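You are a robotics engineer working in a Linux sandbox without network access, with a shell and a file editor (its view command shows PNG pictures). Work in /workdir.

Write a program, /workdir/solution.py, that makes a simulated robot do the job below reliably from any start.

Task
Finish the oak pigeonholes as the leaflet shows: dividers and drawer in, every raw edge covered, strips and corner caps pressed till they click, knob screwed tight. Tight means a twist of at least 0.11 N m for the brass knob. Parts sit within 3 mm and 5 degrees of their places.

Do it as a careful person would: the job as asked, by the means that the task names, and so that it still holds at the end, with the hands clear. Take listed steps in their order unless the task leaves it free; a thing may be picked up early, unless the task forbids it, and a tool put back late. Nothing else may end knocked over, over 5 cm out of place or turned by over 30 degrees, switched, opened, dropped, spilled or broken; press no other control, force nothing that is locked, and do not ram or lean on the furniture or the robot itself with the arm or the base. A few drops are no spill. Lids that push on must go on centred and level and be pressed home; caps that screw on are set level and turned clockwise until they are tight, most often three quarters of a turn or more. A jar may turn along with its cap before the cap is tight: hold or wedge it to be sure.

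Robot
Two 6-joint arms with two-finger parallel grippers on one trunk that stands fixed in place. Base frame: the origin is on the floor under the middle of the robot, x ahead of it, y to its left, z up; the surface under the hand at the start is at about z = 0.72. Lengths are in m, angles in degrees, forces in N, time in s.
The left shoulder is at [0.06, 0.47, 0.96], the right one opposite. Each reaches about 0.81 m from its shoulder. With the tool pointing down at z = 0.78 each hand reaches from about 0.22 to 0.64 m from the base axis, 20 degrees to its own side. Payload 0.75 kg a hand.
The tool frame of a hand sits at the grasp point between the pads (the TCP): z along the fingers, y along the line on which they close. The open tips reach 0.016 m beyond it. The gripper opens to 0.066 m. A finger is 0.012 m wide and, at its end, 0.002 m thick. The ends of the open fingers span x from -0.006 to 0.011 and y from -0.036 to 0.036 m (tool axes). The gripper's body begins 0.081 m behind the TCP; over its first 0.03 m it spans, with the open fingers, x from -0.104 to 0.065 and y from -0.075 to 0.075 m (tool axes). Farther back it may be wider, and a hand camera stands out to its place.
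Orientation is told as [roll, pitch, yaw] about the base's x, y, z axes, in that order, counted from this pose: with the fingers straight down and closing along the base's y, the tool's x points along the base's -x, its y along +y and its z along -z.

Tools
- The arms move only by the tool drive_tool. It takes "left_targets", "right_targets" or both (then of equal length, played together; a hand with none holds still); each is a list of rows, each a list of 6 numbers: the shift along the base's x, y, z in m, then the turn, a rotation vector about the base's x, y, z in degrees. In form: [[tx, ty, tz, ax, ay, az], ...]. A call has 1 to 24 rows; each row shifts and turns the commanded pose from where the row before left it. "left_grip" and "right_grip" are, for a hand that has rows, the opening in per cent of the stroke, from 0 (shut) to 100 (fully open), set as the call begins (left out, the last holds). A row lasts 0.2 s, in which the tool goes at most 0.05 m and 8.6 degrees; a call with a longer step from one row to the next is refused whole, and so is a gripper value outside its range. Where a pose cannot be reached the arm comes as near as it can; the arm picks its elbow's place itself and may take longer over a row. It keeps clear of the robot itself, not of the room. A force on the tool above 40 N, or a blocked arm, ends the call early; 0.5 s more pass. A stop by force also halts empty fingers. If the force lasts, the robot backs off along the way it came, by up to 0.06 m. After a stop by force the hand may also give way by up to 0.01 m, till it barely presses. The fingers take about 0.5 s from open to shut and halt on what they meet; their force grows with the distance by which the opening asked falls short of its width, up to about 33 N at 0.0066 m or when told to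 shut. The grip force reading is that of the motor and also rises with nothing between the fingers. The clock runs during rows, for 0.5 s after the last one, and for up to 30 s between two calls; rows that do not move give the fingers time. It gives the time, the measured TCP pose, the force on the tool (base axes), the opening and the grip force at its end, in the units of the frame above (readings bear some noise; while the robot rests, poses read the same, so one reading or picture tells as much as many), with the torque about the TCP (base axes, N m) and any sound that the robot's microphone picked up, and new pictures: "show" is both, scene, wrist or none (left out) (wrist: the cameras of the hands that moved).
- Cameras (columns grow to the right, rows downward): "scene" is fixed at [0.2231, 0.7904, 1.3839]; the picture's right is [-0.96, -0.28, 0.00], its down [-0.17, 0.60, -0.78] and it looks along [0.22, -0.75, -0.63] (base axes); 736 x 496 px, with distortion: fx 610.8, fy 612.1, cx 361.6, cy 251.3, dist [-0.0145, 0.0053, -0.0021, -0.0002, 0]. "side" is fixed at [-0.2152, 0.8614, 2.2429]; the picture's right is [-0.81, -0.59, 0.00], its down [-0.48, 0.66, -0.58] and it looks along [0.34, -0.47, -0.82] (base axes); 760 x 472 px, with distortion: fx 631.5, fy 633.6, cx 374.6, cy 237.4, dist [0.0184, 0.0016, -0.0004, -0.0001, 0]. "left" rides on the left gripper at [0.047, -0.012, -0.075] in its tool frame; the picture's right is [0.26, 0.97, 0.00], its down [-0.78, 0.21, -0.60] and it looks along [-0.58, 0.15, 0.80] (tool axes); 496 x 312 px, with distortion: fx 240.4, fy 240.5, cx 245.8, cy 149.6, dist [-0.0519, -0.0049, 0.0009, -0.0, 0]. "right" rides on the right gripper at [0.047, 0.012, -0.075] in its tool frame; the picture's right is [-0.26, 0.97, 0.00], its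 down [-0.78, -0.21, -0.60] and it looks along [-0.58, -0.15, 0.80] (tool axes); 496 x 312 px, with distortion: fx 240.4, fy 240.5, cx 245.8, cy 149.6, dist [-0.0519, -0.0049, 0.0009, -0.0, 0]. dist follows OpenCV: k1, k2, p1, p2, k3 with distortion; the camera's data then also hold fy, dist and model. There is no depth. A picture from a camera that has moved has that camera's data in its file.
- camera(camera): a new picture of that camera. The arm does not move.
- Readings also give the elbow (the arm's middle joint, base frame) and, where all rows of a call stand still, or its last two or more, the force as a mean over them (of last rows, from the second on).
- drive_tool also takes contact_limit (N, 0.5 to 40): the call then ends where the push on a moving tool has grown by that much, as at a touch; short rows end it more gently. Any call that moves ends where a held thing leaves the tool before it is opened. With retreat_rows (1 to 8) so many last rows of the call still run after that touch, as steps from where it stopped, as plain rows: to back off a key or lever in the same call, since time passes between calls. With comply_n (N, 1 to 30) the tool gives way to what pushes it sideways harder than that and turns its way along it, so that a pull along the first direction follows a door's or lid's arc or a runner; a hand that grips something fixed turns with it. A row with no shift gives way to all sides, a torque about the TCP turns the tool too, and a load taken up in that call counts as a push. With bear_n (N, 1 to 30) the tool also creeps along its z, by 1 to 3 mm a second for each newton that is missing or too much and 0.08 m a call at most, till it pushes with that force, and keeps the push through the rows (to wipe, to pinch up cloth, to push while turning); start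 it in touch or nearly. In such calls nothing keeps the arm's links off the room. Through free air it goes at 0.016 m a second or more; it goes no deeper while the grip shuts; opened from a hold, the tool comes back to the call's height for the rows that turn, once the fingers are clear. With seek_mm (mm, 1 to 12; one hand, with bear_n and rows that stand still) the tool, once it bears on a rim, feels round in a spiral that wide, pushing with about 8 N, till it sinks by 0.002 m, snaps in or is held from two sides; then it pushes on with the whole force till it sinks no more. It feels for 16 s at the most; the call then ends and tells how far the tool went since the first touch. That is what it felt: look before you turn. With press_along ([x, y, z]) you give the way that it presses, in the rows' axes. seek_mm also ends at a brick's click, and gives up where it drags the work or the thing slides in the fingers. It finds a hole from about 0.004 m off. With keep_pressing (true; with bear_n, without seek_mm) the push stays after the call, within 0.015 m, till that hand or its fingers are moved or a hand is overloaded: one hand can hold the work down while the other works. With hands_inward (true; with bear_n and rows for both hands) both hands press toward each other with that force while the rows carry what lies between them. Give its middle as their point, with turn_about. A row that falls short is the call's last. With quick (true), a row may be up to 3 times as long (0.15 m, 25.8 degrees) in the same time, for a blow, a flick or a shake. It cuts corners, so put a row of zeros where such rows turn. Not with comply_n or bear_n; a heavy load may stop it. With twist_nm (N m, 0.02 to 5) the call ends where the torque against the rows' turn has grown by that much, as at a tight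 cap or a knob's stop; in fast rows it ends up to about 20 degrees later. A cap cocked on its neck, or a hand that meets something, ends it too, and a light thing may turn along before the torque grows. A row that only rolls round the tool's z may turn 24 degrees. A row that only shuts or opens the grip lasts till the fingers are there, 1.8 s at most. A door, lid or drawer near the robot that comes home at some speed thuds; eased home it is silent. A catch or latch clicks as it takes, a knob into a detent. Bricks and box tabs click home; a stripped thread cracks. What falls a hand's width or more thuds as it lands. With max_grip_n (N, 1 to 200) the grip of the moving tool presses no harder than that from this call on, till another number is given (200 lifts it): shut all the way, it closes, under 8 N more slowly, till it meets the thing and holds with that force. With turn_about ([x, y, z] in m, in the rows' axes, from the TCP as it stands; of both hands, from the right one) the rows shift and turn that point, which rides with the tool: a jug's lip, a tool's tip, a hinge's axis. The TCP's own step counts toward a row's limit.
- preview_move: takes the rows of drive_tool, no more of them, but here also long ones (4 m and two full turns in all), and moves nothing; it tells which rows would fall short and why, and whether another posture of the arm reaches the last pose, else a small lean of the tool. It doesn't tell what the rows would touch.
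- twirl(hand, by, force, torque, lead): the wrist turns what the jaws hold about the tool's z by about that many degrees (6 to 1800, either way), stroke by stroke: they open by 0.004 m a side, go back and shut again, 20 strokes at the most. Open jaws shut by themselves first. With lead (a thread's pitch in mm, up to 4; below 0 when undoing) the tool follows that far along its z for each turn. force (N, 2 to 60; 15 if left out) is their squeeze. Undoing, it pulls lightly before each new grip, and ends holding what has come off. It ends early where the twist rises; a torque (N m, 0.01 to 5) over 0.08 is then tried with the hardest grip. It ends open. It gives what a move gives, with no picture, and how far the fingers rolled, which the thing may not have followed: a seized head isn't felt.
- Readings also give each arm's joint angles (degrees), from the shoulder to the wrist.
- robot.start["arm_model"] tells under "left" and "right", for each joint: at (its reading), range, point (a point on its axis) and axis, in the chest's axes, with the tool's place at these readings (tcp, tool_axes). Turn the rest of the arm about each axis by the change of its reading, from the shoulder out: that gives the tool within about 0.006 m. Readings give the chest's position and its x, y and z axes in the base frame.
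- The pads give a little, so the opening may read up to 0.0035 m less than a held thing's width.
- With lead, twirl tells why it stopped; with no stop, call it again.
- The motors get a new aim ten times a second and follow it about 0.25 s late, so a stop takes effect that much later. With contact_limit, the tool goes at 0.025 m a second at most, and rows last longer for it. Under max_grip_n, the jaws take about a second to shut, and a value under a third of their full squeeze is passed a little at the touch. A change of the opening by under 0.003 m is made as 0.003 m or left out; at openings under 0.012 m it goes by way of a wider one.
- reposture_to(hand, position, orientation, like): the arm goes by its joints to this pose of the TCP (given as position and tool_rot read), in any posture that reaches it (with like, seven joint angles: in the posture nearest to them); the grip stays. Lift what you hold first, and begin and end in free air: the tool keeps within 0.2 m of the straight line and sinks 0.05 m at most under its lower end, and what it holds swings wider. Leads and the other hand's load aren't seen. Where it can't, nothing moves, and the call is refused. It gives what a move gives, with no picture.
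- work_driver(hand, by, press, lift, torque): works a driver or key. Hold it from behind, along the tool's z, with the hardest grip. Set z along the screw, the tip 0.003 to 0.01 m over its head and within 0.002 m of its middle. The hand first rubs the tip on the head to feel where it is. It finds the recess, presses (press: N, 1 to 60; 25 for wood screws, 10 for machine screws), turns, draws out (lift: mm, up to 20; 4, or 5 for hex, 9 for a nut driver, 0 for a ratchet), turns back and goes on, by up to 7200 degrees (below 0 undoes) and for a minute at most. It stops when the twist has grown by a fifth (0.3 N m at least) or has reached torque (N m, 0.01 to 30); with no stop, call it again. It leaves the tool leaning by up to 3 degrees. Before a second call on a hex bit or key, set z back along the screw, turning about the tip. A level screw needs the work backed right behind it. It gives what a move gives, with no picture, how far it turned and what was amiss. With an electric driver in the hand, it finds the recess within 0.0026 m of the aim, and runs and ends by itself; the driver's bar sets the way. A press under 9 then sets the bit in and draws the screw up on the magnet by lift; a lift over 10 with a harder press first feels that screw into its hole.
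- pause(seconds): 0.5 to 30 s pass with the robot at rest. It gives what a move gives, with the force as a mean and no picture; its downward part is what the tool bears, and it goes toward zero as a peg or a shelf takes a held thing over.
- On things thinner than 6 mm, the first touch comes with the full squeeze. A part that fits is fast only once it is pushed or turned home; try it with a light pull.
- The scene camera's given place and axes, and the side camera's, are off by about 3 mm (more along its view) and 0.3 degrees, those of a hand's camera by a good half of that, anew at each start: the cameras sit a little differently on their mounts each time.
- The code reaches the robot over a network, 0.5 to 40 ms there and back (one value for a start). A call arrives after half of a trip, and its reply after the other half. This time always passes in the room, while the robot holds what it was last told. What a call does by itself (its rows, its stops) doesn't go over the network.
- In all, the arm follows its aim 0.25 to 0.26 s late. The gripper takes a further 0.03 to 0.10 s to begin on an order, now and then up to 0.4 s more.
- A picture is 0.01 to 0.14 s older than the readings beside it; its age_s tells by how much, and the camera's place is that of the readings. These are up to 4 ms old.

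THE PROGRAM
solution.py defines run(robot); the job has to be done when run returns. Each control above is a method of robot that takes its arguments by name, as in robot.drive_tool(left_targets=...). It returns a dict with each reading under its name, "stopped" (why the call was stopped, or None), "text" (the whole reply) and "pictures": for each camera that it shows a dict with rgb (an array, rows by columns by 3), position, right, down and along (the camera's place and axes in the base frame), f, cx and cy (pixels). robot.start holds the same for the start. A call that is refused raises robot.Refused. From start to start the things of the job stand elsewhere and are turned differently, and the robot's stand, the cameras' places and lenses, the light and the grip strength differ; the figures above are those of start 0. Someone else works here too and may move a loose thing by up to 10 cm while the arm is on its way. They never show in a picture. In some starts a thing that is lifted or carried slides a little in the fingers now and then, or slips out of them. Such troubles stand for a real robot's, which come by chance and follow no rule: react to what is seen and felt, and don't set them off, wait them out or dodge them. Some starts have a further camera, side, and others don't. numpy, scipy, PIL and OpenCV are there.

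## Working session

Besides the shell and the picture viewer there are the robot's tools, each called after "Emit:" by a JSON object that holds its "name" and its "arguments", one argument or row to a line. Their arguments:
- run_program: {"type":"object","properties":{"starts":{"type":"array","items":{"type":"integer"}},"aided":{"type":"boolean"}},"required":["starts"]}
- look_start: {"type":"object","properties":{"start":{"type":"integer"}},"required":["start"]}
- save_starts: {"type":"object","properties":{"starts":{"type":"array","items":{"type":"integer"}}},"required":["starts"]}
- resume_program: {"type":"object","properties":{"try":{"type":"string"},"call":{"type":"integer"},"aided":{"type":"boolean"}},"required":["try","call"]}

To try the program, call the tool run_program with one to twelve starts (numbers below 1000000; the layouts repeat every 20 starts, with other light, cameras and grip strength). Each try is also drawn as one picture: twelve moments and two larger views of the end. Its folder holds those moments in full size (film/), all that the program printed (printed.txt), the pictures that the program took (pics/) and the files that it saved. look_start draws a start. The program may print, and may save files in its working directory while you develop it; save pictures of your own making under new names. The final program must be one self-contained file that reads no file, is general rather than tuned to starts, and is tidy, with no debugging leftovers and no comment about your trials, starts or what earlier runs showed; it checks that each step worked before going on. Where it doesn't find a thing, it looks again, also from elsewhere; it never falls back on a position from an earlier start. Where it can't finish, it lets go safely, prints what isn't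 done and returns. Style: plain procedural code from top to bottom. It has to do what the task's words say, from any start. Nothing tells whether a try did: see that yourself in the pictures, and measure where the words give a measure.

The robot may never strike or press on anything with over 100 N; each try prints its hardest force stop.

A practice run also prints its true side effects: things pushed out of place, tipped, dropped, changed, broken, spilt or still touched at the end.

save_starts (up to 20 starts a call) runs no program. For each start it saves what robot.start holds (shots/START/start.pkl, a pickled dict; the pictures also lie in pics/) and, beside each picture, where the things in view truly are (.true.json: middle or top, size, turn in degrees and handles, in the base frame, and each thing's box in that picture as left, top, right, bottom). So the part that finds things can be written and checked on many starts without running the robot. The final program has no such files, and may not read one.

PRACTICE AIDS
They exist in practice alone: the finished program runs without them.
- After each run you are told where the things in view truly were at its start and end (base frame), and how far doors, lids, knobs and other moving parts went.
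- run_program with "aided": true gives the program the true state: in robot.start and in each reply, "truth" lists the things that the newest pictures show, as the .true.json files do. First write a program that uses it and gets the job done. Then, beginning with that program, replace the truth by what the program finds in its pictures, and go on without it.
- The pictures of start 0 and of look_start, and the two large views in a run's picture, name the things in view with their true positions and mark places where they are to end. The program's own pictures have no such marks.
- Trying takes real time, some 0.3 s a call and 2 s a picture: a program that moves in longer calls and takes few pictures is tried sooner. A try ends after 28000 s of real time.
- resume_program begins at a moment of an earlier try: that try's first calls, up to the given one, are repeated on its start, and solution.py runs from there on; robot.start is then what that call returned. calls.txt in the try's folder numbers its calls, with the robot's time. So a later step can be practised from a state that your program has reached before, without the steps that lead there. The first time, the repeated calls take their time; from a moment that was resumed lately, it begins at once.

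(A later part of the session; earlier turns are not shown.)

View /workdir/tmp/m0.png

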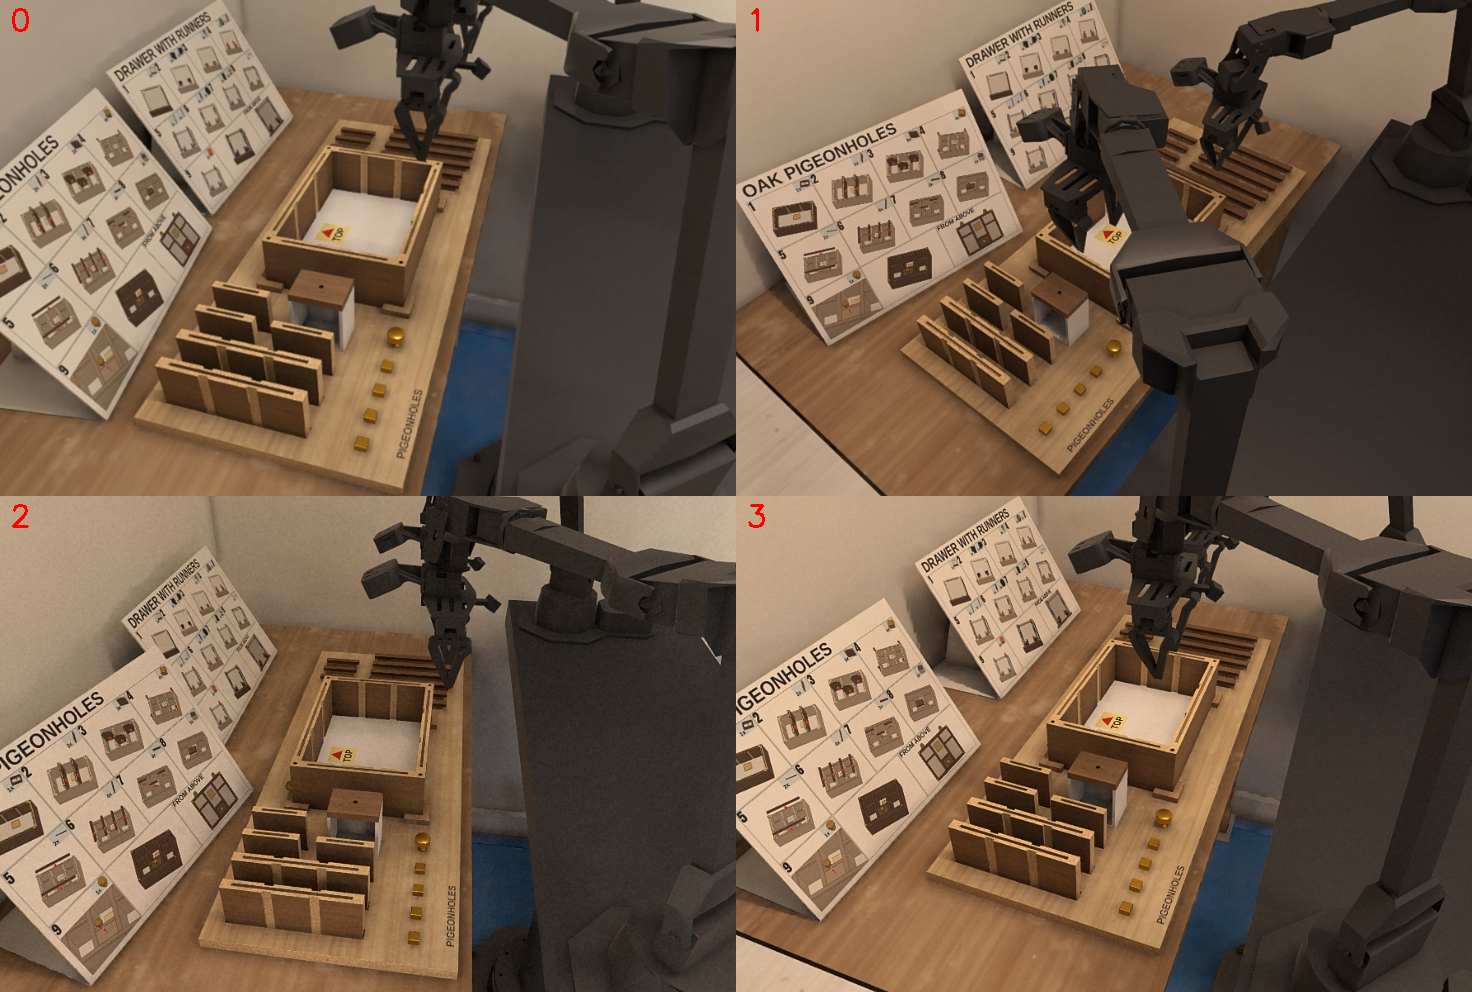

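View /workdir/tmp/m4.png

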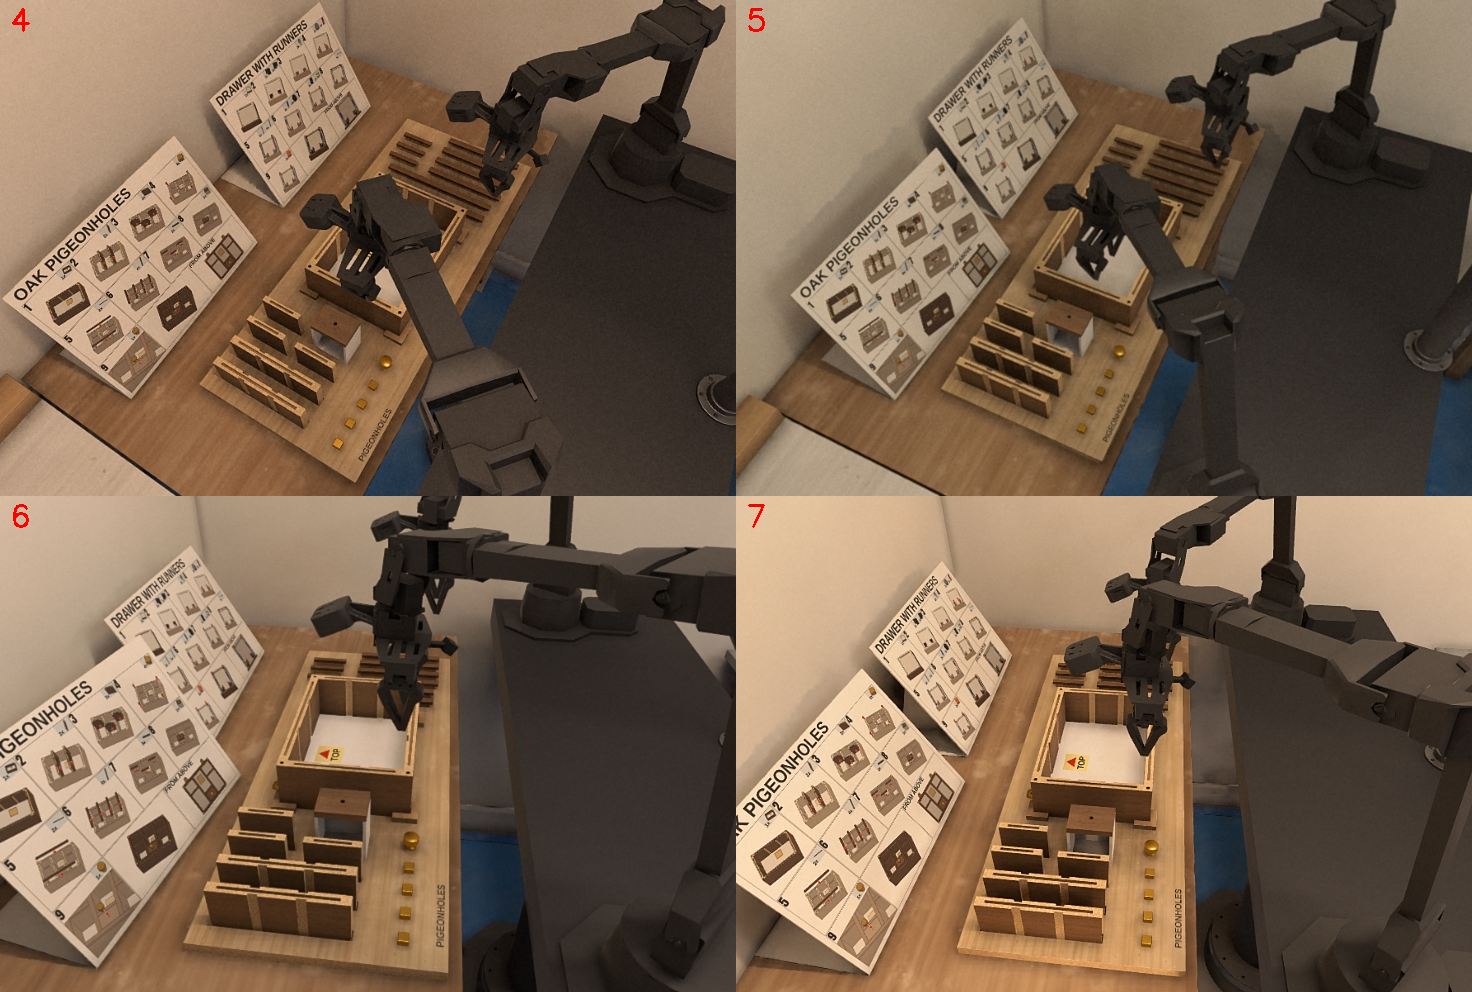

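View /workdir/tmp/m8.png

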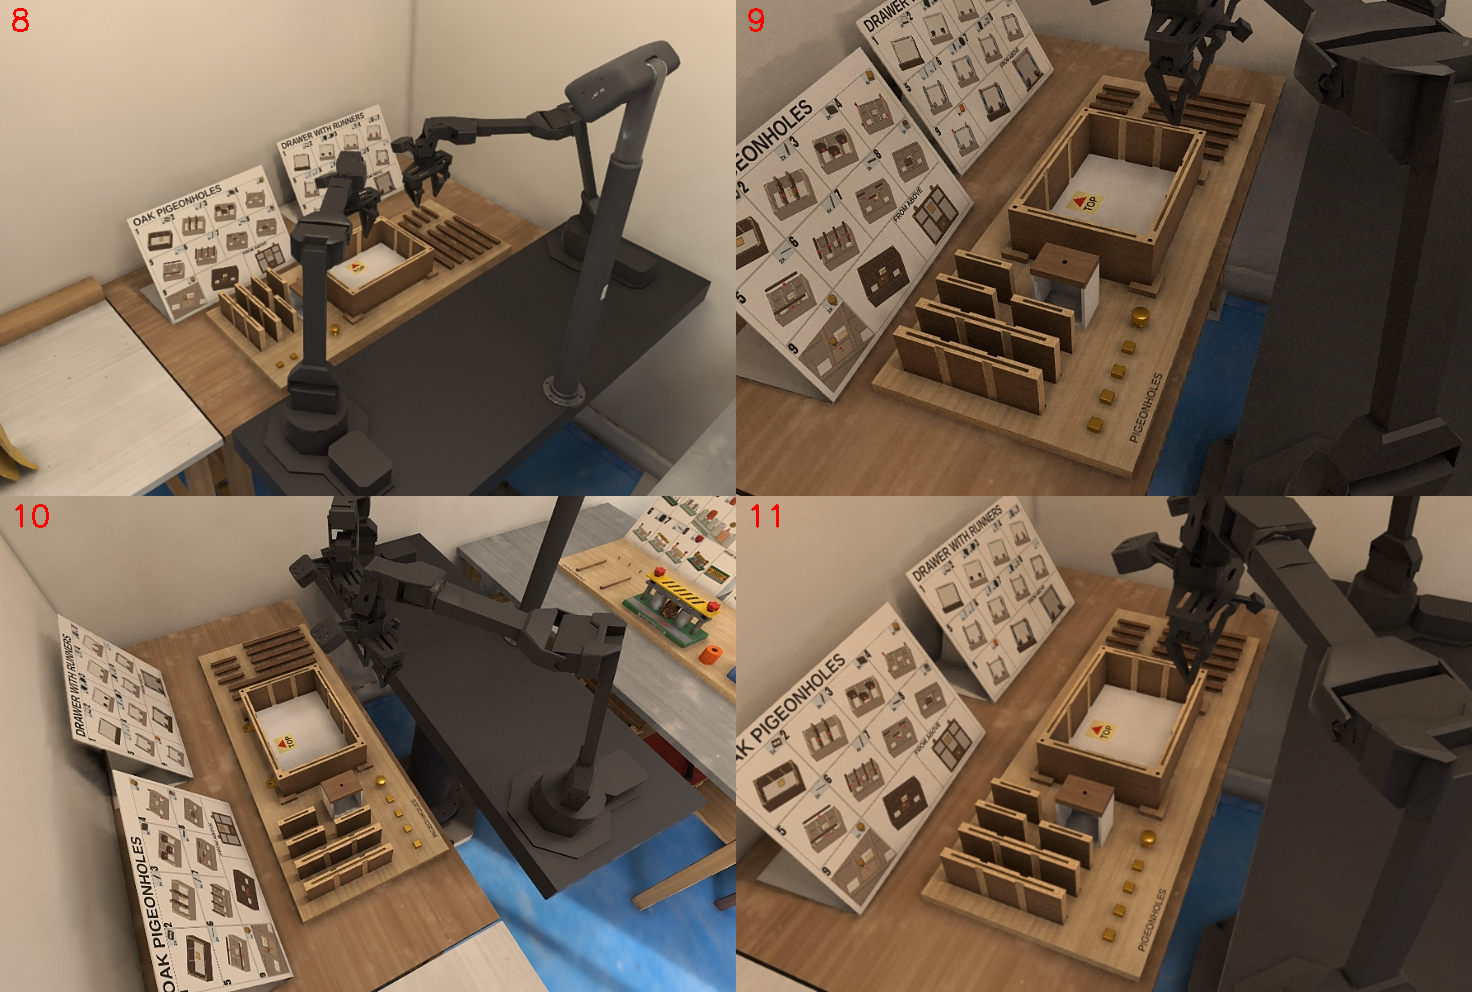

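View /workdir/tmp/m12.png

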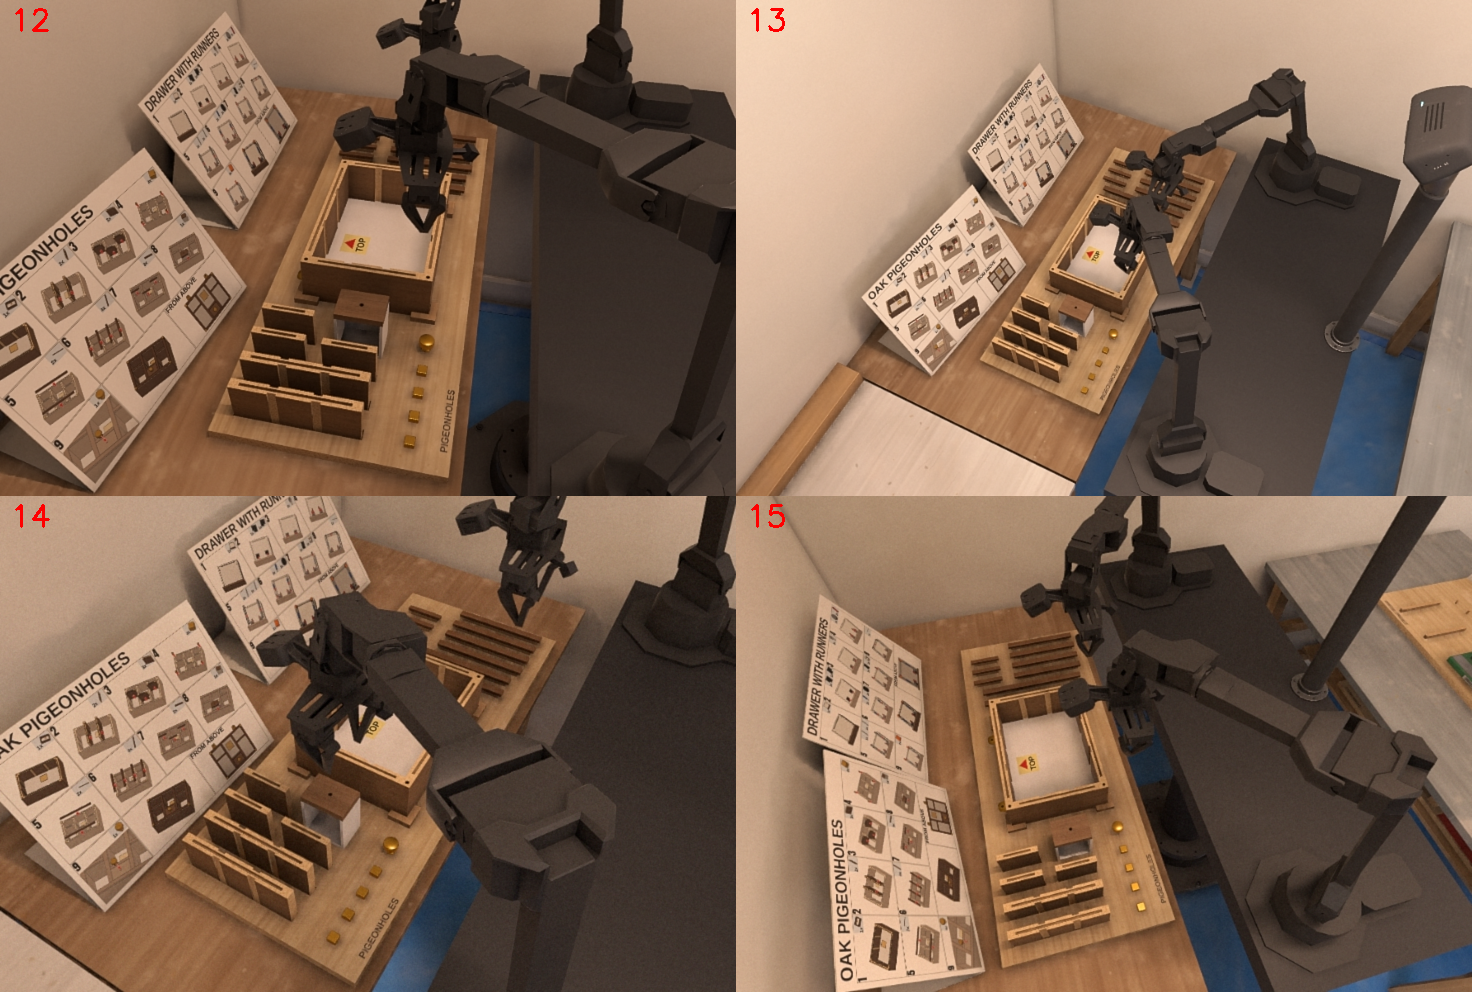

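View /workdir/tmp/m16.png

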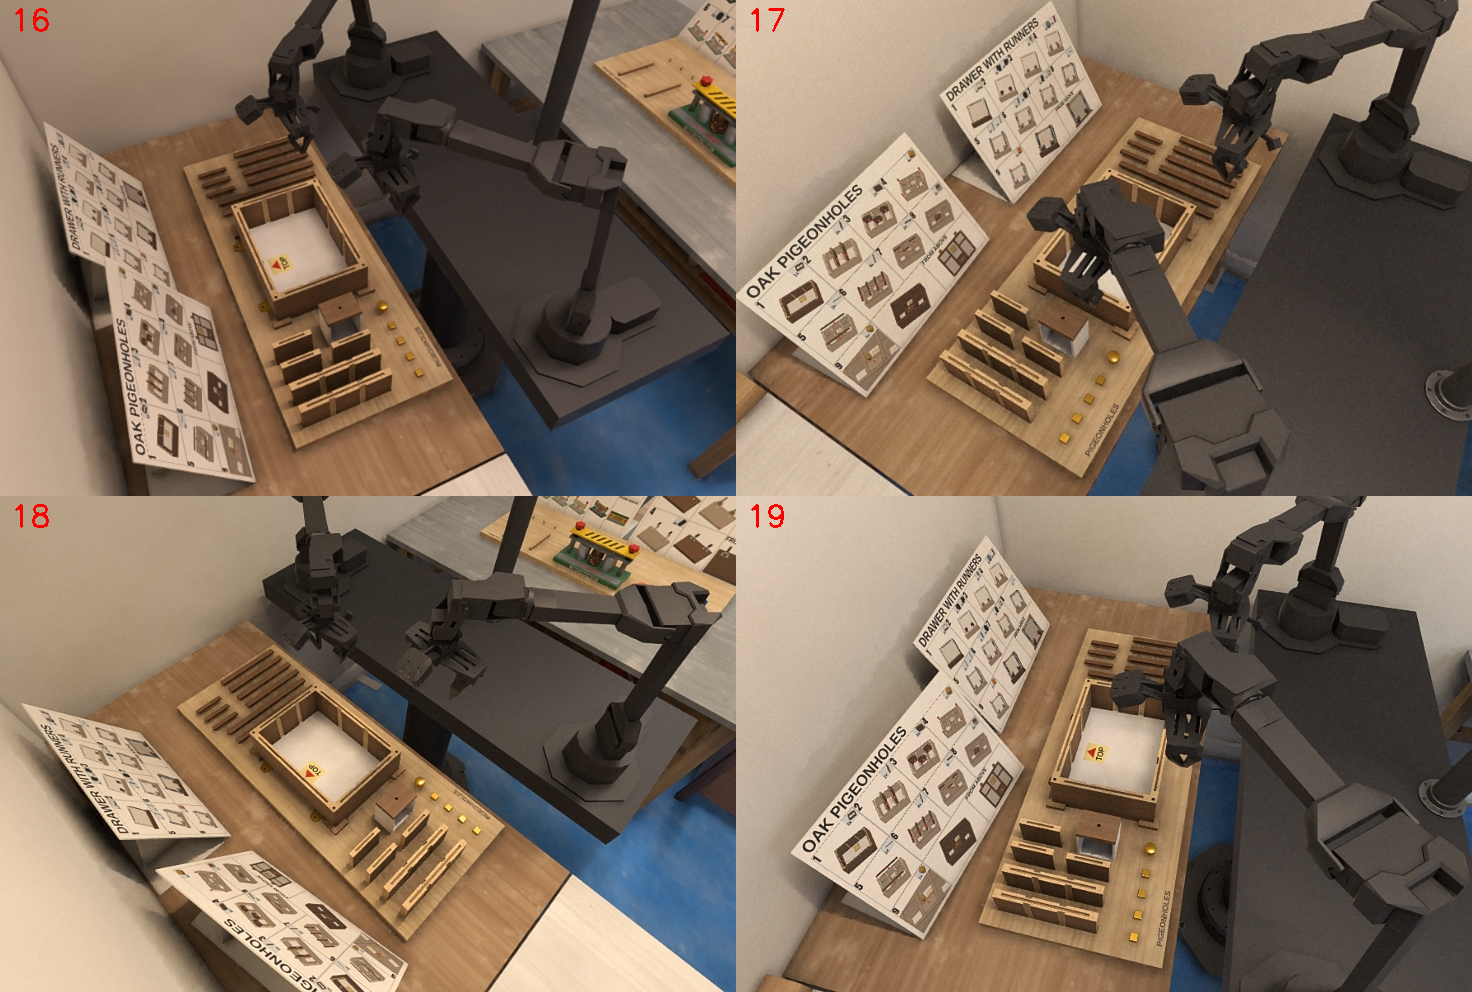

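```bash
cd /workdir; cat > tmp/b.py <<'E'
import pickle,numpy as np,cv2,json,glob
for i in range(20):
    T={}
    for f in glob.glob(f'shots/{i}/pics/*.true.json'):
        for t in json.load(open(f))['things']:
            T[(t['name'],tuple(t['centre']))]=t
    ups=[t for t in T.values() if t['name']=='upright divider']
    ups.sort(key=lambda t:-t['centre'][1])
    u=ups[0]
    yaw=(u['yaw']+90+90)%180-90
    c,s=np.cos(np.radians(yaw)),np.sin(np.radians(yaw))
    R=np.array([[c,-s],[s,c]])
    o=np.array(u['centre'][:2])-R@[0.055,0.375]
    print(i,'yaw',round(yaw,1),'o',o.round(3),u['centre'][2],len(T))
    if i<3 or 1:
        print('   ',' '.join(f"{t['name'][:1]+t['name'].split()[1][:2]}({','.join(str(int(round(v*1000))) for v in R.T@(np.array(t['centre'][:2])-o))})" for t in sorted(T.values(),key=lambda t:(t['name'],round((R.T@(np.array(t['centre'][:2])-o))[1],2)))))
E
python3 tmp/b.py
```

```text
0 yaw 0.0 o [0.448 0.   ] 0.768 16
    cca(-110,249) cca(-110,291) cca(-110,333) cca(-110,375) ldr(-5,210) led(0,-259) led(0,-220) med(-50,-415) med(-50,-376) med(-50,-337) med(-50,-298) sdi(110,225) sdi(110,275) sdi(0,275) udi(55,325) udi(55,375)
1 yaw 0.0 o [0.448 0.   ] 0.768 16
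    cca(-110,249) cca(-110,291) cca(-110,333) cca(-110,375) ldr(-5,210) led(0,-259) led(0,-220) med(-50,-415) med(-50,-376) med(-50,-337) med(-50,-298) sdi(110,225) sdi(110,275) sdi(0,275) udi(55,325) udi(55,375)
2 yaw 0.0 o [0.448 0.   ] 0.768 16
    cca(-110,249) cca(-110,291) cca(-110,333) cca(-110,375) ldr(-5,210) led(0,-259) led(0,-220) med(-50,-415) med(-50,-376) med(-50,-337) med(-50,-298) sdi(110,225) sdi(110,275) sdi(0,275) udi(55,325) udi(55,375)
3 yaw 0.0 o [0.448 0.   ] 0.768 16
    cca(-110,249) cca(-110,291) cca(-110,333) cca(-110,375) ldr(-5,210) led(0,-259) led(0,-220) med(-50,-415) med(-50,-376) med(-50,-337) med(-50,-298) sdi(110,225) sdi(110,275) sdi(0,275) udi(55,325) udi(55,375)
4 yaw 0.0 o [0.448 0.   ] 0.768 16
    cca(-110,249) cca(-110,291) cca(-110,333) cca(-110,375) ldr(-5,210) led(0,-259) led(0,-220) med(-50,-415) med(-50,-376) med(-50,-337) med(-50,-298) sdi(110,225) sdi(110,275) sdi(0,275) udi(55,325) udi(55,375)
5 yaw 0.0 o [0.448 0.   ] 0.768 16
    cca(-110,249) cca(-110,291) cca(-110,333) cca(-110,375) ldr(-5,210) led(0,-259) led(0,-220) med(-50,-415) med(-50,-376) med(-50,-337) med(-50,-298) sdi(110,225) sdi(110,275) sdi(0,275) udi(55,325) udi(55,375)
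6 yaw 0.0 o [0.448 0.   ] 0.768 16
    cca(-110,249) cca(-110,291) cca(-110,333) cca(-110,375) ldr(-5,210) led(0,-259) led(0,-220) med(-50,-415) med(-50,-376) med(-50,-337) med(-50,-298) sdi(110,225) sdi(110,275) sdi(0,275) udi(55,325) udi(55,375)
7 yaw 0.0 o [0.448 0.   ] 0.768 16
    cca(-110,249) cca(-110,291) cca(-110,333) cca(-110,375) ldr(-5,210) led(0,-259) led(0,-220) med(-50,-415) med(-50,-376) med(-50,-337) med(-50,-298) sdi(110,225) sdi(110,275) sdi(0,275) udi(55,325) udi(55,375)
8 yaw 0.0 o [0.448 0.   ] 0.768 16
    cca(-110,249) cca(-110,291) cca(-110,333) cca(-110,375) ldr(-5,210) led(0,-259) led(0,-220) med(-50,-415) med(-50,-376) med(-50,-337) med(-50,-298) sdi(110,225) sdi(110,275) sdi(0,275) udi(55,325) udi(55,375)
9 yaw 0.0 o [0.448 0.   ] 0.768 16
    cca(-110,249) cca(-110,291) cca(-110,333) cca(-110,375) ldr(-5,210) led(0,-259) led(0,-220) med(-50,-415) med(-50,-376) med(-50,-337) med(-50,-298) sdi(110,225) sdi(110,275) sdi(0,275) udi(55,325) udi(55,375)
10 yaw 0.0 o [0.448 0.   ] 0.768 16
    cca(-110,249) cca(-110,291) cca(-110,333) cca(-110,375) ldr(-5,210) led(0,-259) led(0,-220) med(-50,-415) med(-50,-376) med(-50,-337) med(-50,-298) sdi(110,225) sdi(110,275) sdi(0,275) udi(55,325) udi(55,375)
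11 yaw 0.0 o [0.448 0.   ] 0.768 16
    cca(-110,249) cca(-110,291) cca(-110,333) cca(-110,375) ldr(-5,210) led(0,-259) led(0,-220) med(-50,-415) med(-50,-376) med(-50,-337) med(-50,-298) sdi(110,225) sdi(110,275) sdi(0,275) udi(55,325) udi(55,375)
12 yaw 0.0 o [0.448 0.   ] 0.768 16
    cca(-110,249) cca(-110,291) cca(-110,333) cca(-110,375) ldr(-5,210) led(0,-259) led(0,-220) med(-50,-415) med(-50,-376) med(-50,-337) med(-50,-298) sdi(110,225) sdi(110,275) sdi(0,275) udi(55,325) udi(55,375)
13 yaw 0.0 o [0.448 0.   ] 0.768 16
    cca(-110,249) cca(-110,291) cca(-110,333) cca(-110,375) ldr(-5,210) led(0,-259) led(0,-220) med(-50,-415) med(-50,-376) med(-50,-337) med(-50,-298) sdi(110,225) sdi(110,275) sdi(0,275) udi(55,325) udi(55,375)
14 yaw 0.0 o [0.448 0.   ] 0.768 16
    cca(-110,249) cca(-110,291) cca(-110,333) cca(-110,375) ldr(-5,210) led(0,-259) led(0,-220) med(-50,-415) med(-50,-376) med(-50,-337) med(-50,-298) sdi(110,225) sdi(110,275) sdi(0,275) udi(55,325) udi(55,375)
15 yaw 0.0 o [0.448 0.   ] 0.768 16
    cca(-110,249) cca(-110,291) cca(-110,333) cca(-110,375) ldr(-5,210) led(0,-259) led(0,-220) med(-50,-415) med(-50,-376) med(-50,-337) med(-50,-298) sdi(110,225) sdi(110,275) sdi(0,275) udi(55,325) udi(55,375)
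16 yaw 0.0 o [0.448 0.   ] 0.768 16
    cca(-110,249) cca(-110,291) cca(-110,333) cca(-110,375) ldr(-5,210) led(0,-259) led(0,-220) med(-50,-415) med(-50,-376) med(-50,-337) med(-50,-298) sdi(110,225) sdi(110,275) sdi(0,275) udi(55,325) udi(55,375)
17 yaw 0.0 o [0.448 0.   ] 0.768 16
    cca(-110,249) cca(-110,291) cca(-110,333) cca(-110,375) ldr(-5,210) led(0,-259) led(0,-220) med(-50,-415) med(-50,-376) med(-50,-337) med(-50,-298) sdi(110,225) sdi(110,275) sdi(0,275) udi(55,325) udi(55,375)
18 yaw 0.0 o [0.448 0.   ] 0.768 16
    cca(-110,249) cca(-110,291) cca(-110,333) cca(-110,375) ldr(-5,210) led(0,-259) led(0,-220) med(-50,-415) med(-50,-376) med(-50,-337) med(-50,-298) sdi(110,225) sdi(110,275) sdi(0,275) udi(55,325) udi(55,375)
19 yaw 0.0 o [0.448 0.   ] 0.768 16
    cca(-110,249) cca(-110,291) cca(-110,333) cca(-110,375) ldr(-5,210) led(0,-259) led(0,-220) med(-50,-415) med(-50,-376) med(-50,-337) med(-50,-298) sdi(110,225) sdi(110,275) sdi(0,275) udi(55,325) udi(55,375)
```

```bash
cd /workdir; cat > tmp/a.py <<'E'
import pickle,numpy as np,cv2,json
s=pickle.load(open(f'shots/1/start.pkl','rb'))
im=s['pictures']['scene']['rgb'][...,::-1]
cv2.imwrite('tmp/z.png',cv2.resize(im[80:360,0:300],None,fx=4,fy=4,interpolation=cv2.INTER_CUBIC))
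E
python3 tmp/a.py
```

```text
(no output)
```

View /workdir/tmp/z.png

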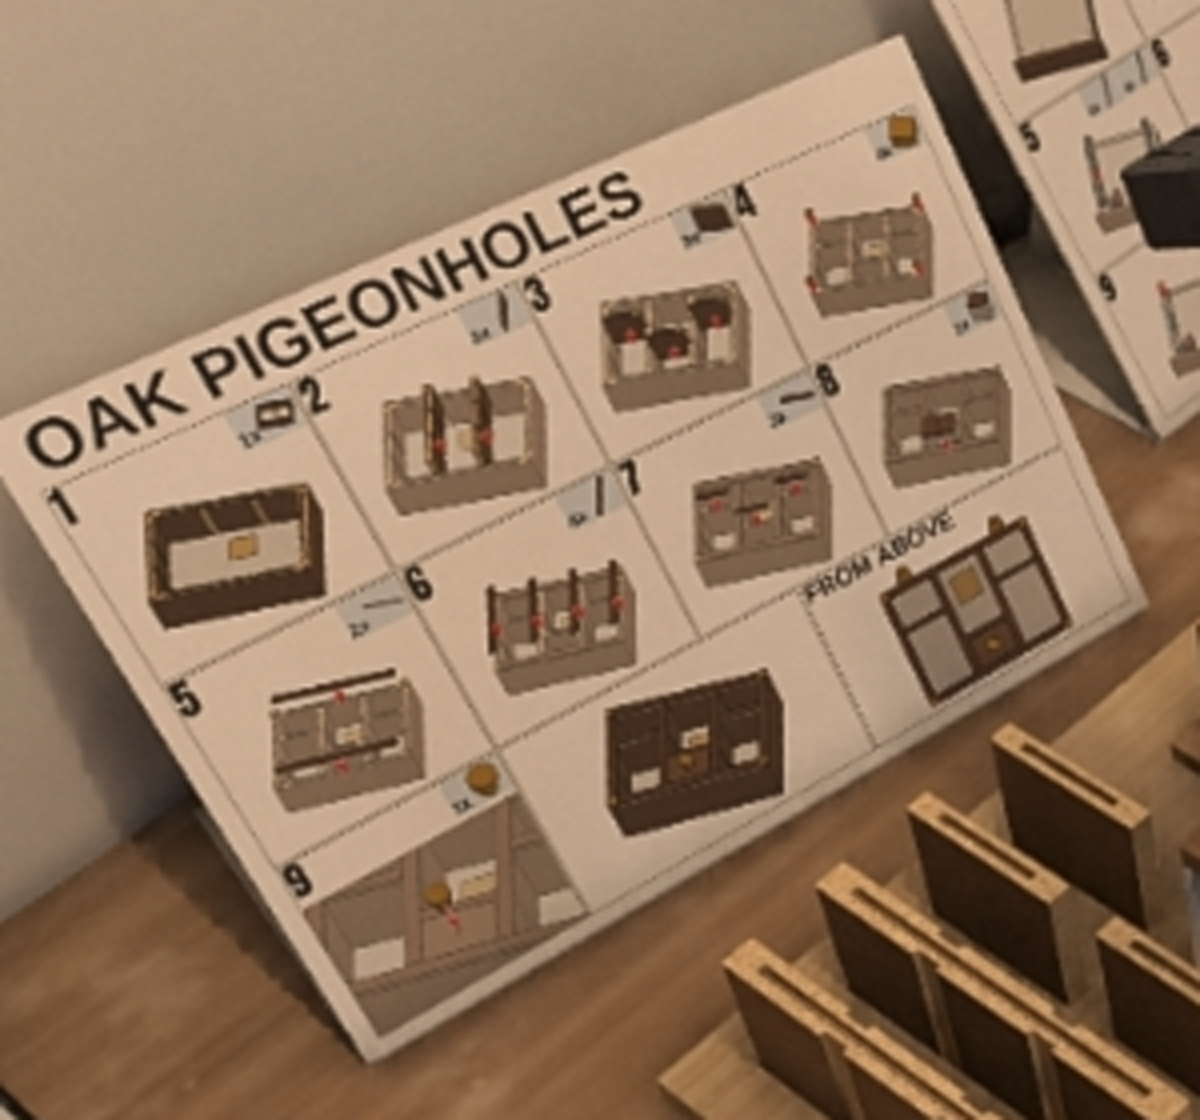

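```bash
cd /workdir; cat > solution.py <<'E'
import numpy as np, pickle, os, sys, time
from scipy.spatial.transform import Rotation as Rot
R0=np.diag([-1.,1,-1])
def rot(rpy): return Rot.from_euler('xyz',rpy,degrees=True).as_matrix()@R0
def run(robot):
    print(os.getcwd(), os.listdir('.'), sys.version, os.path.exists('/workdir/tmp/a.py'), os.cpu_count())
    print([a for a in dir(robot) if not a.startswith('_')])
    st=robot.start
    print(st.keys()); print(st.get('truth'))
    cmd={h:[np.array(st[h+'_position']),rot(st[h+'_tool_rot'])] for h in('left','right')}
    log=[]
    def go(h,p,rpy,show='wrist',**k):
        p=np.array(p,float);R=rot(rpy)
        d=p-cmd[h][0]; w=Rot.from_matrix(R@cmd[h][1].T).as_rotvec(degrees=True)
        n=int(max(1,np.ceil(np.linalg.norm(d)/0.03),np.ceil(np.linalg.norm(w)/8)))
        rows=[list(d/n)+list(w/n)]*n+[[0]*6]*2
        rows=[[float(x) for x in r] for r in rows]
        r=robot.drive_tool(**{h+'_targets':rows},show=show,**k)
        cmd[h]=[p,R]
        print(h,p,rpy,'->',r[h+'_position'],r[h+'_tool_rot'],r[h+'_force'],r[h+'_joint angles'],r['stopped'],r['clock'])
        log.append(r)
        return r
    r=go('right',[0.35,-0.35,1.0],[0,0,0],show='both')
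    print(r['text']); print(r.keys())
    go('right',[0.36,-0.35,0.86],[0,0,0])
    go('right',[0.50,-0.35,0.86],[0,0,0])
    go('right',[0.55,-0.376,0.80],[0,0,0])
    go('right',[0.40,-0.376,0.80],[0,0,0])
    go('right',[0.45,-0.259,0.88],[0,0,0])
    go('right',[0.45,-0.259,0.80],[0,0,0])
    go('right',[0.45,-0.259,0.92],[0,0,0])
    go('right',[0.40,-0.259,0.92],[0,0,60])
    go('right',[0.35,-0.35,1.0],[0,0,0],show='none')
    go('left',[0.42,0.0,0.95],[0,0,0])
    go('left',[0.45,0.0,0.87],[0,0,0])
    go('left',[0.35,0.13,0.87],[0,0,0])
    go('left',[0.54,0.13,0.87],[0,0,0])
    go('left',[0.44,0.21,0.88],[0,0,0])
    go('left',[0.338,0.21,0.80],[0,0,0])
    go('left',[0.338,0.333,0.78],[0,0,0])
    go('left',[0.338,0.333,0.88],[0,0,0])
    go('left',[0.50,0.375,0.86],[0,0,0])
    go('left',[0.558,0.275,0.86],[0,0,0])
    go('left',[0.55,0.30,0.98],[0,-25,0])
    go('left',[0.33,0.30,1.0],[0,0,0],show='both')
    pickle.dump(log,open('log.pkl','wb'))
E
```

```text
(no output)
```

Emit:
{"name": "run_program", "arguments": {
  "starts": [0],
  "aided": true
}}

```text
start 0: the program ran to its end; ended at 44 s after 22 calls; force stops 0; side effects: none; picture: runs/002_start0/film.png
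truly, at the start (base frame, m): upright divider middle [0.503, 0.375, 0.768], turned -90.0 degrees; upright divider middle [0.503, 0.325, 0.768], turned -90.0 degrees; short divider middle [0.558, 0.275, 0.768], turned 0.0 degrees; short divider middle [0.448, 0.275, 0.768], turned 0.0 degrees; short divider middle [0.558, 0.225, 0.768], turned 0.0 degrees; little drawer middle [0.443, 0.21, 0.784], turned 0.0 degrees; corner cap middle [0.338, 0.375, 0.739], turned -90.0 degrees; corner cap middle [0.338, 0.333, 0.739], turned -90.0 degrees; corner cap middle [0.338, 0.291, 0.739], turned -90.0 degrees; corner cap middle [0.338, 0.249, 0.739], turned -90.0 degrees; long edge strip middle [0.448, -0.22, 0.747], turned 0.0 degrees; medium edge strip middle [0.398, -0.298, 0.747], turned -90.0 degrees; medium edge strip middle [0.398, -0.376, 0.747], turned -90.0 degrees; long edge strip middle [0.448, -0.259, 0.747], turned 0.0 degrees; medium edge strip middle [0.398, -0.337, 0.747], turned -90.0 degrees; medium edge strip middle [0.398, -0.415, 0.747], turned -90.0 degrees
truly, at the end (base frame, m): upright divider middle [0.503, 0.375, 0.768], turned -90.0 degrees; upright divider middle [0.503, 0.325, 0.768], turned -90.0 degrees; short divider middle [0.558, 0.275, 0.768], turned 0.0 degrees; short divider middle [0.448, 0.275, 0.768], turned 0.0 degrees; short divider middle [0.558, 0.225, 0.768], turned 0.0 degrees; little drawer middle [0.419, 0.227, 0.784], turned 1.0 degrees; corner cap middle [0.338, 0.375, 0.739], turned -90.0 degrees; corner cap middle [0.338, 0.333, 0.739], turned -90.0 degrees; corner cap middle [0.338, 0.291, 0.739], turned -90.0 degrees; corner cap middle [0.338, 0.249, 0.739], turned -90.0 degrees; long edge strip middle [0.448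, -0.22, 0.747], turned 0.0 degrees; medium edge strip middle [0.398, -0.298, 0.747], turned -90.0 degrees; medium edge strip middle [0.398, -0.376, 0.747], turned -90.0 degrees; long edge strip middle [0.448, -0.259, 0.747], turned 0.0 degrees; medium edge strip middle [0.398, -0.337, 0.747], turned -90.0 degrees; medium edge strip middle [0.398, -0.415, 0.747], turned -90.0 degrees
, 0] -> [0.4461, -0.2633, 0.8811] [0.3, 0.4, 0.1] [-5.5, -3.3, -0.5] [28.0, 22.6, 0.0, 93.8, 0.5, 63.9, 27.6] None 12.2
right [ 0.45  -0.259  0.8  ] [0, 0, 0] -> [0.4499, -0.261, 0.805] [0.6, -0.4, 0.0] [1.6, -0.4, 1.2] [28.0, 30.4, 0.0, 97.4, 0.5, 51.7, 27.7] None 13.7
right [ 0.45  -0.259  0.92 ] [0, 0, 0] -> [0.4454, -0.262, 0.9101] [-0.3, 1.6, 0.1] [-1.0, -0.5, -3.3] [28.1, 21.1, 0.0, 90.1, 0.5, 70.3, 27.8] None 15.4
right [ 0.4   -0.259  0.92 ] [0, 0, 60] -> [0.4008, -0.2613, 0.9167] [1.8, 0.7, 59.2] [6.2, 3.3, -0.8] [30.9, 13.9, 0.0, 99.8, 1.3, 67.8, -28.9] None 17.9
right [ 0.35 -0.35  1.  ] [0, 0, 0] -> [0.3507, -0.3479, 1.0011] [0.5, 0.2, 0.6] [4.7, 1.9, 0.7] [22.4, -7.1, 0.0, 109.4, 0.6, 77.7, 21.6] None 20.4
left [0.42 0.   0.95] [0, 0, 0] -> [0.4113, 0.0199, 0.9575] [0.3, 0.1, 0.2] [-2.4, 5.2, -0.2] [52.1, 57.1, 0.0, 16.5, -0.1, 106.7, 52.2] None 22.3
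left [0.45 0.   0.87] [0, 0, 0] -> [0.4362, 0.0164, 0.8808] [-0.1, -0.2, 0.2] [-1.6, 2.7, 0.6] [50.4, 59.8, 0.0, 26.2, -0.1, 93.8, 50.5] None 23.8
left [0.35 0.13 0.87] [0, 0, 0] -> [0.3364, 0.1481, 0.875] [0.5, 0.3, 0.1] [3.3, -4.7, -1.3] [49.4, 21.0, 0.0, 97.6, -0.1, 62.0, 49.4] None 26.0
left [0.54 0.13 0.87] [0, 0, 0] -> [0.5252, 0.1483, 0.876] [0.1, 0.4, 0.2] [-8.2, 5.9, -0.8] [34.6, 50.2, 0.0, 45.6, 0.1, 84.6, 34.8] None 28.3
left [0.44 0.21 0.88] [0, 0, 0] -> [0.4256, 0.2253, 0.8851] [0.3, 0.7, -0.1] [5.8, -3.4, -0.7] [33.8, 22.9, 0.0, 92.5, 0.2, 65.4, 33.6] None 30.2
left [0.338 0.21  0.8  ] [0, 0, 0] -> [0.3257, 0.2302, 0.811] [0.1, 0.3, 0.2] [3.3, -2.9, -2.5] [42.0, 18.3, 0.0, 117.7, 0.2, 44.4, 42.0] None 32.1
left [0.338 0.333 0.78 ] [0, 0, 0] -> [0.3238, 0.3484, 0.7925] [-0.3, 0.2, -0.1] [3.3, -3.1, -2.1] [24.5, 12.3, 0.0, 133.5, 0.7, 34.3, 23.8] None 34.1
left [0.338 0.333 0.88 ] [0, 0, 0] -> [0.3189, 0.3504, 0.8881] [-0.1, 0.9, -0.2] [0.0, 0.3, -2.8] [24.4, -2.9, 0.0, 128.6, 0.6, 55.2, 23.8] None 35.8
left [0.5   0.375 0.86 ] [0, 0, 0] -> [0.4843, 0.3918, 0.8718] [-0.5, 0.4, 0.1] [-5.0, 0.1, -0.9] [10.2, 22.3, 0.0, 96.2, 0.7, 61.8, 9.8] None 37.9
left [0.558 0.275 0.86 ] [0, 0, 0] -> [0.5424, 0.2932, 0.8676] [-0.4, 0.6, 0.0] [-6.0, 2.9, 0.0] [19.9, 37.6, 0.0, 70.6, 0.6, 72.2, 19.7] None 39.6
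left [0.55 0.3  0.98] [0, -25, 0] -> [0.5394, 0.3201, 0.9816] [-0.3, -23.7, 0.0] [5.9, -3.0, 0.3] [20.4, 14.8, 0.0, 88.7, -9.6, 54.5, 24.3] None 41.5
left [0.33 0.3  1.  ] [0, 0, 0] -> [0.3218, 0.3183, 1.0119] [-0.5, 0.0, 0.2] [4.6, -1.6, 2.6] [29.8, -10.0, 0.0, 110.4, 0.4, 79.4, 29.9] None 44.1
```

```bash
cd /workdir; ls runs runs/002_start0 runs/002_start0/pics runs/002_start0/film | head -80 | tr '\n' ' '; cut -c1-900 runs/002_start0/printed.txt | head -42; cat runs/002_start0/calls.txt | head -5
```

```text
runs: 002_start0  runs/002_start0: calls.txt film film.png log.pkl pics printed.txt solution.py  runs/002_start0/film: 00_0s.png 01_3s.png 02_8s.png 03_8s.png 04_14s.png 05_20s.png 06_26s.png 07_32s.png 08_38s.png 09_38s.png 10_44s.png 11_44s.png  runs/002_start0/pics: 000_left.json 000_left.png 000_right.json 000_right.png 000_scene.json 000_scene.png 000_side.json 000_side.png 001_right.json 001_right.png 001_scene.json 001_scene.png 002_right.json 002_right.png 003_right.json 003_right.png 004_right.json 004_right.png 006_right.json 006_right.png 007_right.json 007_right.png 008_right.json 008_right.png 010_right.json 010_right.png 011_right.json 011_right.png 014_left.json 014_left.png 015_left.json 015_left.png 016_left.json 016_left.png 018_left.json 018_left.png 019_left.json 019_left.png 020_left.json 020_left.png 022_left.json 022_left.png 023_left.json 023_left.png 024_left.json 024_left.png 026_left.json 026_left.png 027_left.json 027_left.png 028_left.json 028_left.png 028_scene.json /workdir/runs/002_start0 ['.link', 'solution.py', 'printed.txt', 'pics'] 3.13.15 (main, Aug  5 2026, 12:25:43) [GCC 15.3.0] True 2
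['Refused', 'start']
dict_keys(['stopped', 'text', 'clock', 'left_position', 'left_tool_rot', 'left_force', 'left_ft_torque', 'left_grip_width', 'left_grasp_force', 'left_joint angles', 'left_elbow', 'right_position', 'right_tool_rot', 'right_force', 'right_ft_torque', 'right_grip_width', 'right_grasp_force', 'right_joint angles', 'right_elbow', 'chest position', 'chest axes', 'truth', 'pictures', 'arm_model'])
[{'name': 'upright divider', 'centre': [0.503, 0.375, 0.768], 'size': [0.016, 0.193, 0.084], 'yaw': -90.0, 'tilt': 0, 'foot_top_z': [0.726, 0.81]}, {'name': 'upright divider', 'centre': [0.503, 0.325, 0.768], 'size': [0.016, 0.193, 0.084], 'yaw': -90.0, 'tilt': 0, 'foot_top_z': [0.726, 0.81]}, {'name': 'short divider', 'centre': [0.558, 0.275, 0.768], 'size': [0.084, 0.012, 0.084], 'yaw': 0.0, 'tilt': 0, 'foot_top_z': [0.726, 0.81]}, {'name': 'short divider', 'centre': [0.448, 0.275, 0.768], 'size': [0.084, 0.012, 0.084], 'yaw': 0.0, 'tilt': 0, 'foot_top_z': [0.726, 0.81]}, {'name': 'short divider', 'centre': [0.558, 0.225, 0.768], 'size': [0.084, 0.012, 0.084], 'yaw': 0.0, 'tilt': 0, 'foot_top_z': [0.726, 0.81]}, {'name': 'little drawer', 'centre': [0.443, 0.21, 0.784], 'size': [0.077, 0.054, 0.092], 'yaw': 0.0, 'tilt': 0, 'foot_top_z': [0.738, 0.83]}, {'name': 'corner cap', 'centre': [
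right [ 0.35 -0.35  1.  ] [0, 0, 0] -> [0.3502, -0.3478, 1.0027] [0.3, 0.5, -0.2] [3.8, 2.3, 2.7] [22.5, -6.9, 0.0, 109.0, 0.5, 78.4, 22.5] None 2.5
clock: 2.5
left_position: [0.3241, 0.1421, 1.0404]
left_tool_rot: [1.1, 0.9, -0.1]
left_force: [-2.3, 3.1, -1.5]
left_mean force: [-1.93, 2.5, -1.4]
left_ft_torque: [-0.06, 0.02, -0.05]
left_grip_width: 0.066
left_grasp_force: 0.1
left_joint angles: [51.1, 13.1, 0.0, 76.6, 0.1, 91.7, 51.0]
left_elbow: [0.139, 0.3721, 1.239]
right_position: [0.3502, -0.3478, 1.0027]
right_tool_rot: [0.3, 0.5, -0.2]
right_force: [3.8, 2.3, 2.7]
right_mean force: [4.39, 2.08, 1.09]
right_ft_torque: [-0.04, 0.08, -0.11]
right_grip_width: 0.066
right_grasp_force: 0.0
right_joint angles: [22.5, -6.9, 0.0, 109.0, 0.5, 78.4, 22.5]
right_elbow: [0.0811, -0.4609, 1.2648]
right joints allow a turn about the tool's z of: [150.0, -190.0]
chest position: [0.0001, -0.0001, 0.9601]
chest axes: [[1.0, 0.0, 0.0], [0.0, 1.0, 0.0], [0.0, 0.0, 1.0]]
dict_keys(['stopped', 'text', 'clock', 'left_position', 'left_tool_rot', 'left_force', 'left_mean force', 'left_ft_torque', 'left_grip_width', 'left_grasp_force', 'left_joint angles', 'left_elbow', 'right_position', 'right_tool_rot', 'right_force', 'right_mean force', 'right_ft_torque', 'right_grip_width', 'right_grasp_force', 'right_joint angles', 'right_elbow', "right joints allow a turn about the tool's z of", 'chest position', 'chest axes', 'truth', 'pictures'])
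right [ 0.36 -0.35  0.86] [0, 0, 0] -> [0.3596, -0.3497, 0.8675] [0.6, -0.3, 0.0] [1.6, 0.8, 1.8] [21.6, 5.1, 0.0, 123.3, 0.6, 51.1, 21.2] None 4.5
right [ 0.5  -0.35  0.86] [0, 0, 0] -> [0.4941, -0.3501, 0.8598] [0.5, 0.6, -0.1] [-5.0, -1.1, -0.7] [15.2, 26.6, 0.0, 91.7, 0.7, 62.2, 14.9] None 6.4
right [ 0.55  -0.376  0.8  ] [0, 0, 0] -> [0.5431, -0.3754, 0.8006] [0.5, 0.8, 0.0] [-6.8, -1.8, 1.7] [10.8, 39.5, 0.0, 81.3, 0.7, 60.0, 10.5] None 7.9
right [ 0.4   -0.376  0.8  ] [0, 0, 0] -> [0.3965, -0.3785, 0.8023] [0.4, 0.6, 0.2] [4.5, 1.4, -3.2] [14.9, 18.4, 0.0, 119.9, 0.8, 42.2, 14.1] None 10.0
right [ 0.45  -0.259  0.88 ] [0, 0, 0] -> [0.4461, -0.2633, 0.8811] [0.3, 0.4, 0.1] [-5.5, -3.3, -0.5] [28.0, 22.6, 0.0, 93.8, 0.5, 63.9, 27.6] None 12.2
right [ 0.45  -0.259  0.8  ] [0, 0, 0] -> [0.4499, -0.261, 0.805] [0.6, -0.4, 0.0] [1.6, -0.4, 1.2] [28.0, 30.4, 0.0, 97.4, 0.5, 51.7, 27.7] None 13.7
right [ 0.45  -0.259  0.92 ] [0, 0, 0] -> [0.4454, -0.262, 0.9101] [-0.3, 1.6, 0.1] [-1.0, -0.5, -3.3] [28.1, 21.1, 0.0, 90.1, 0.5, 70.3, 27.8] None 15.4
right [ 0.4   -0.259  0.92 ] [0, 0, 60] -> [0.4008, -0.2613, 0.9167] [1.8, 0.7, 59.2] [6.2, 3.3, -0.8] [30.9, 13.9, 0.0, 99.8, 1.3, 67.8, -28.9] None 17.9
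right [ 0.35 -0.35  1.  ] [0, 0, 0] -> [0.3507, -0.3479, 1.0011] [0.5, 0.2, 0.6] [4.7, 1.9, 0.7] [22.4, -7.1, 0.0, 109.4, 0.6, 77.7, 21.6] None 20.4
left [0.42 0.   0.95] [0, 0, 0] -> [0.4113, 0.0199, 0.9575] [0.3, 0.1, 0.2] [-2.4, 5.2, -0.2] [52.1, 57.1, 0.0, 16.5, -0.1, 106.7, 52.2] None 22.3
left [0.45 0.   0.87] [0, 0, 0] -> [0.4362, 0.0164, 0.8808] [-0.1, -0.2, 0.2] [-1.6, 2.7, 0.6] [50.4, 59.8, 0.0, 26.2, -0.1, 93.8, 50.5] None 23.8
left [0.35 0.13 0.87] [0, 0, 0] -> [0.3364, 0.1481, 0.875] [0.5, 0.3, 0.1] [3.3, -4.7, -1.3] [49.4, 21.0, 0.0, 97.6, -0.1, 62.0, 49.4] None 26.0
left [0.54 0.13 0.87] [0, 0, 0] -> [0.5252, 0.1483, 0.876] [0.1, 0.4, 0.2] [-8.2, 5.9, -0.8] [34.6, 50.2, 0.0, 45.6, 0.1, 84.6, 34.8] None 28.3
left [0.44 0.21 0.88] [0, 0, 0] -> [0.4256, 0.2253, 0.8851] [0.3, 0.7, -0.1] [5.8, -3.4, -0.7] [33.8, 22.9, 0.0, 92.5, 0.2, 65.4, 33.6] None 30.2
1 2.5 s drive_tool
2 4.5 s drive_tool
3 6.4 s drive_tool
4 7.9 s drive_tool
5 10.0 s drive_tool
```

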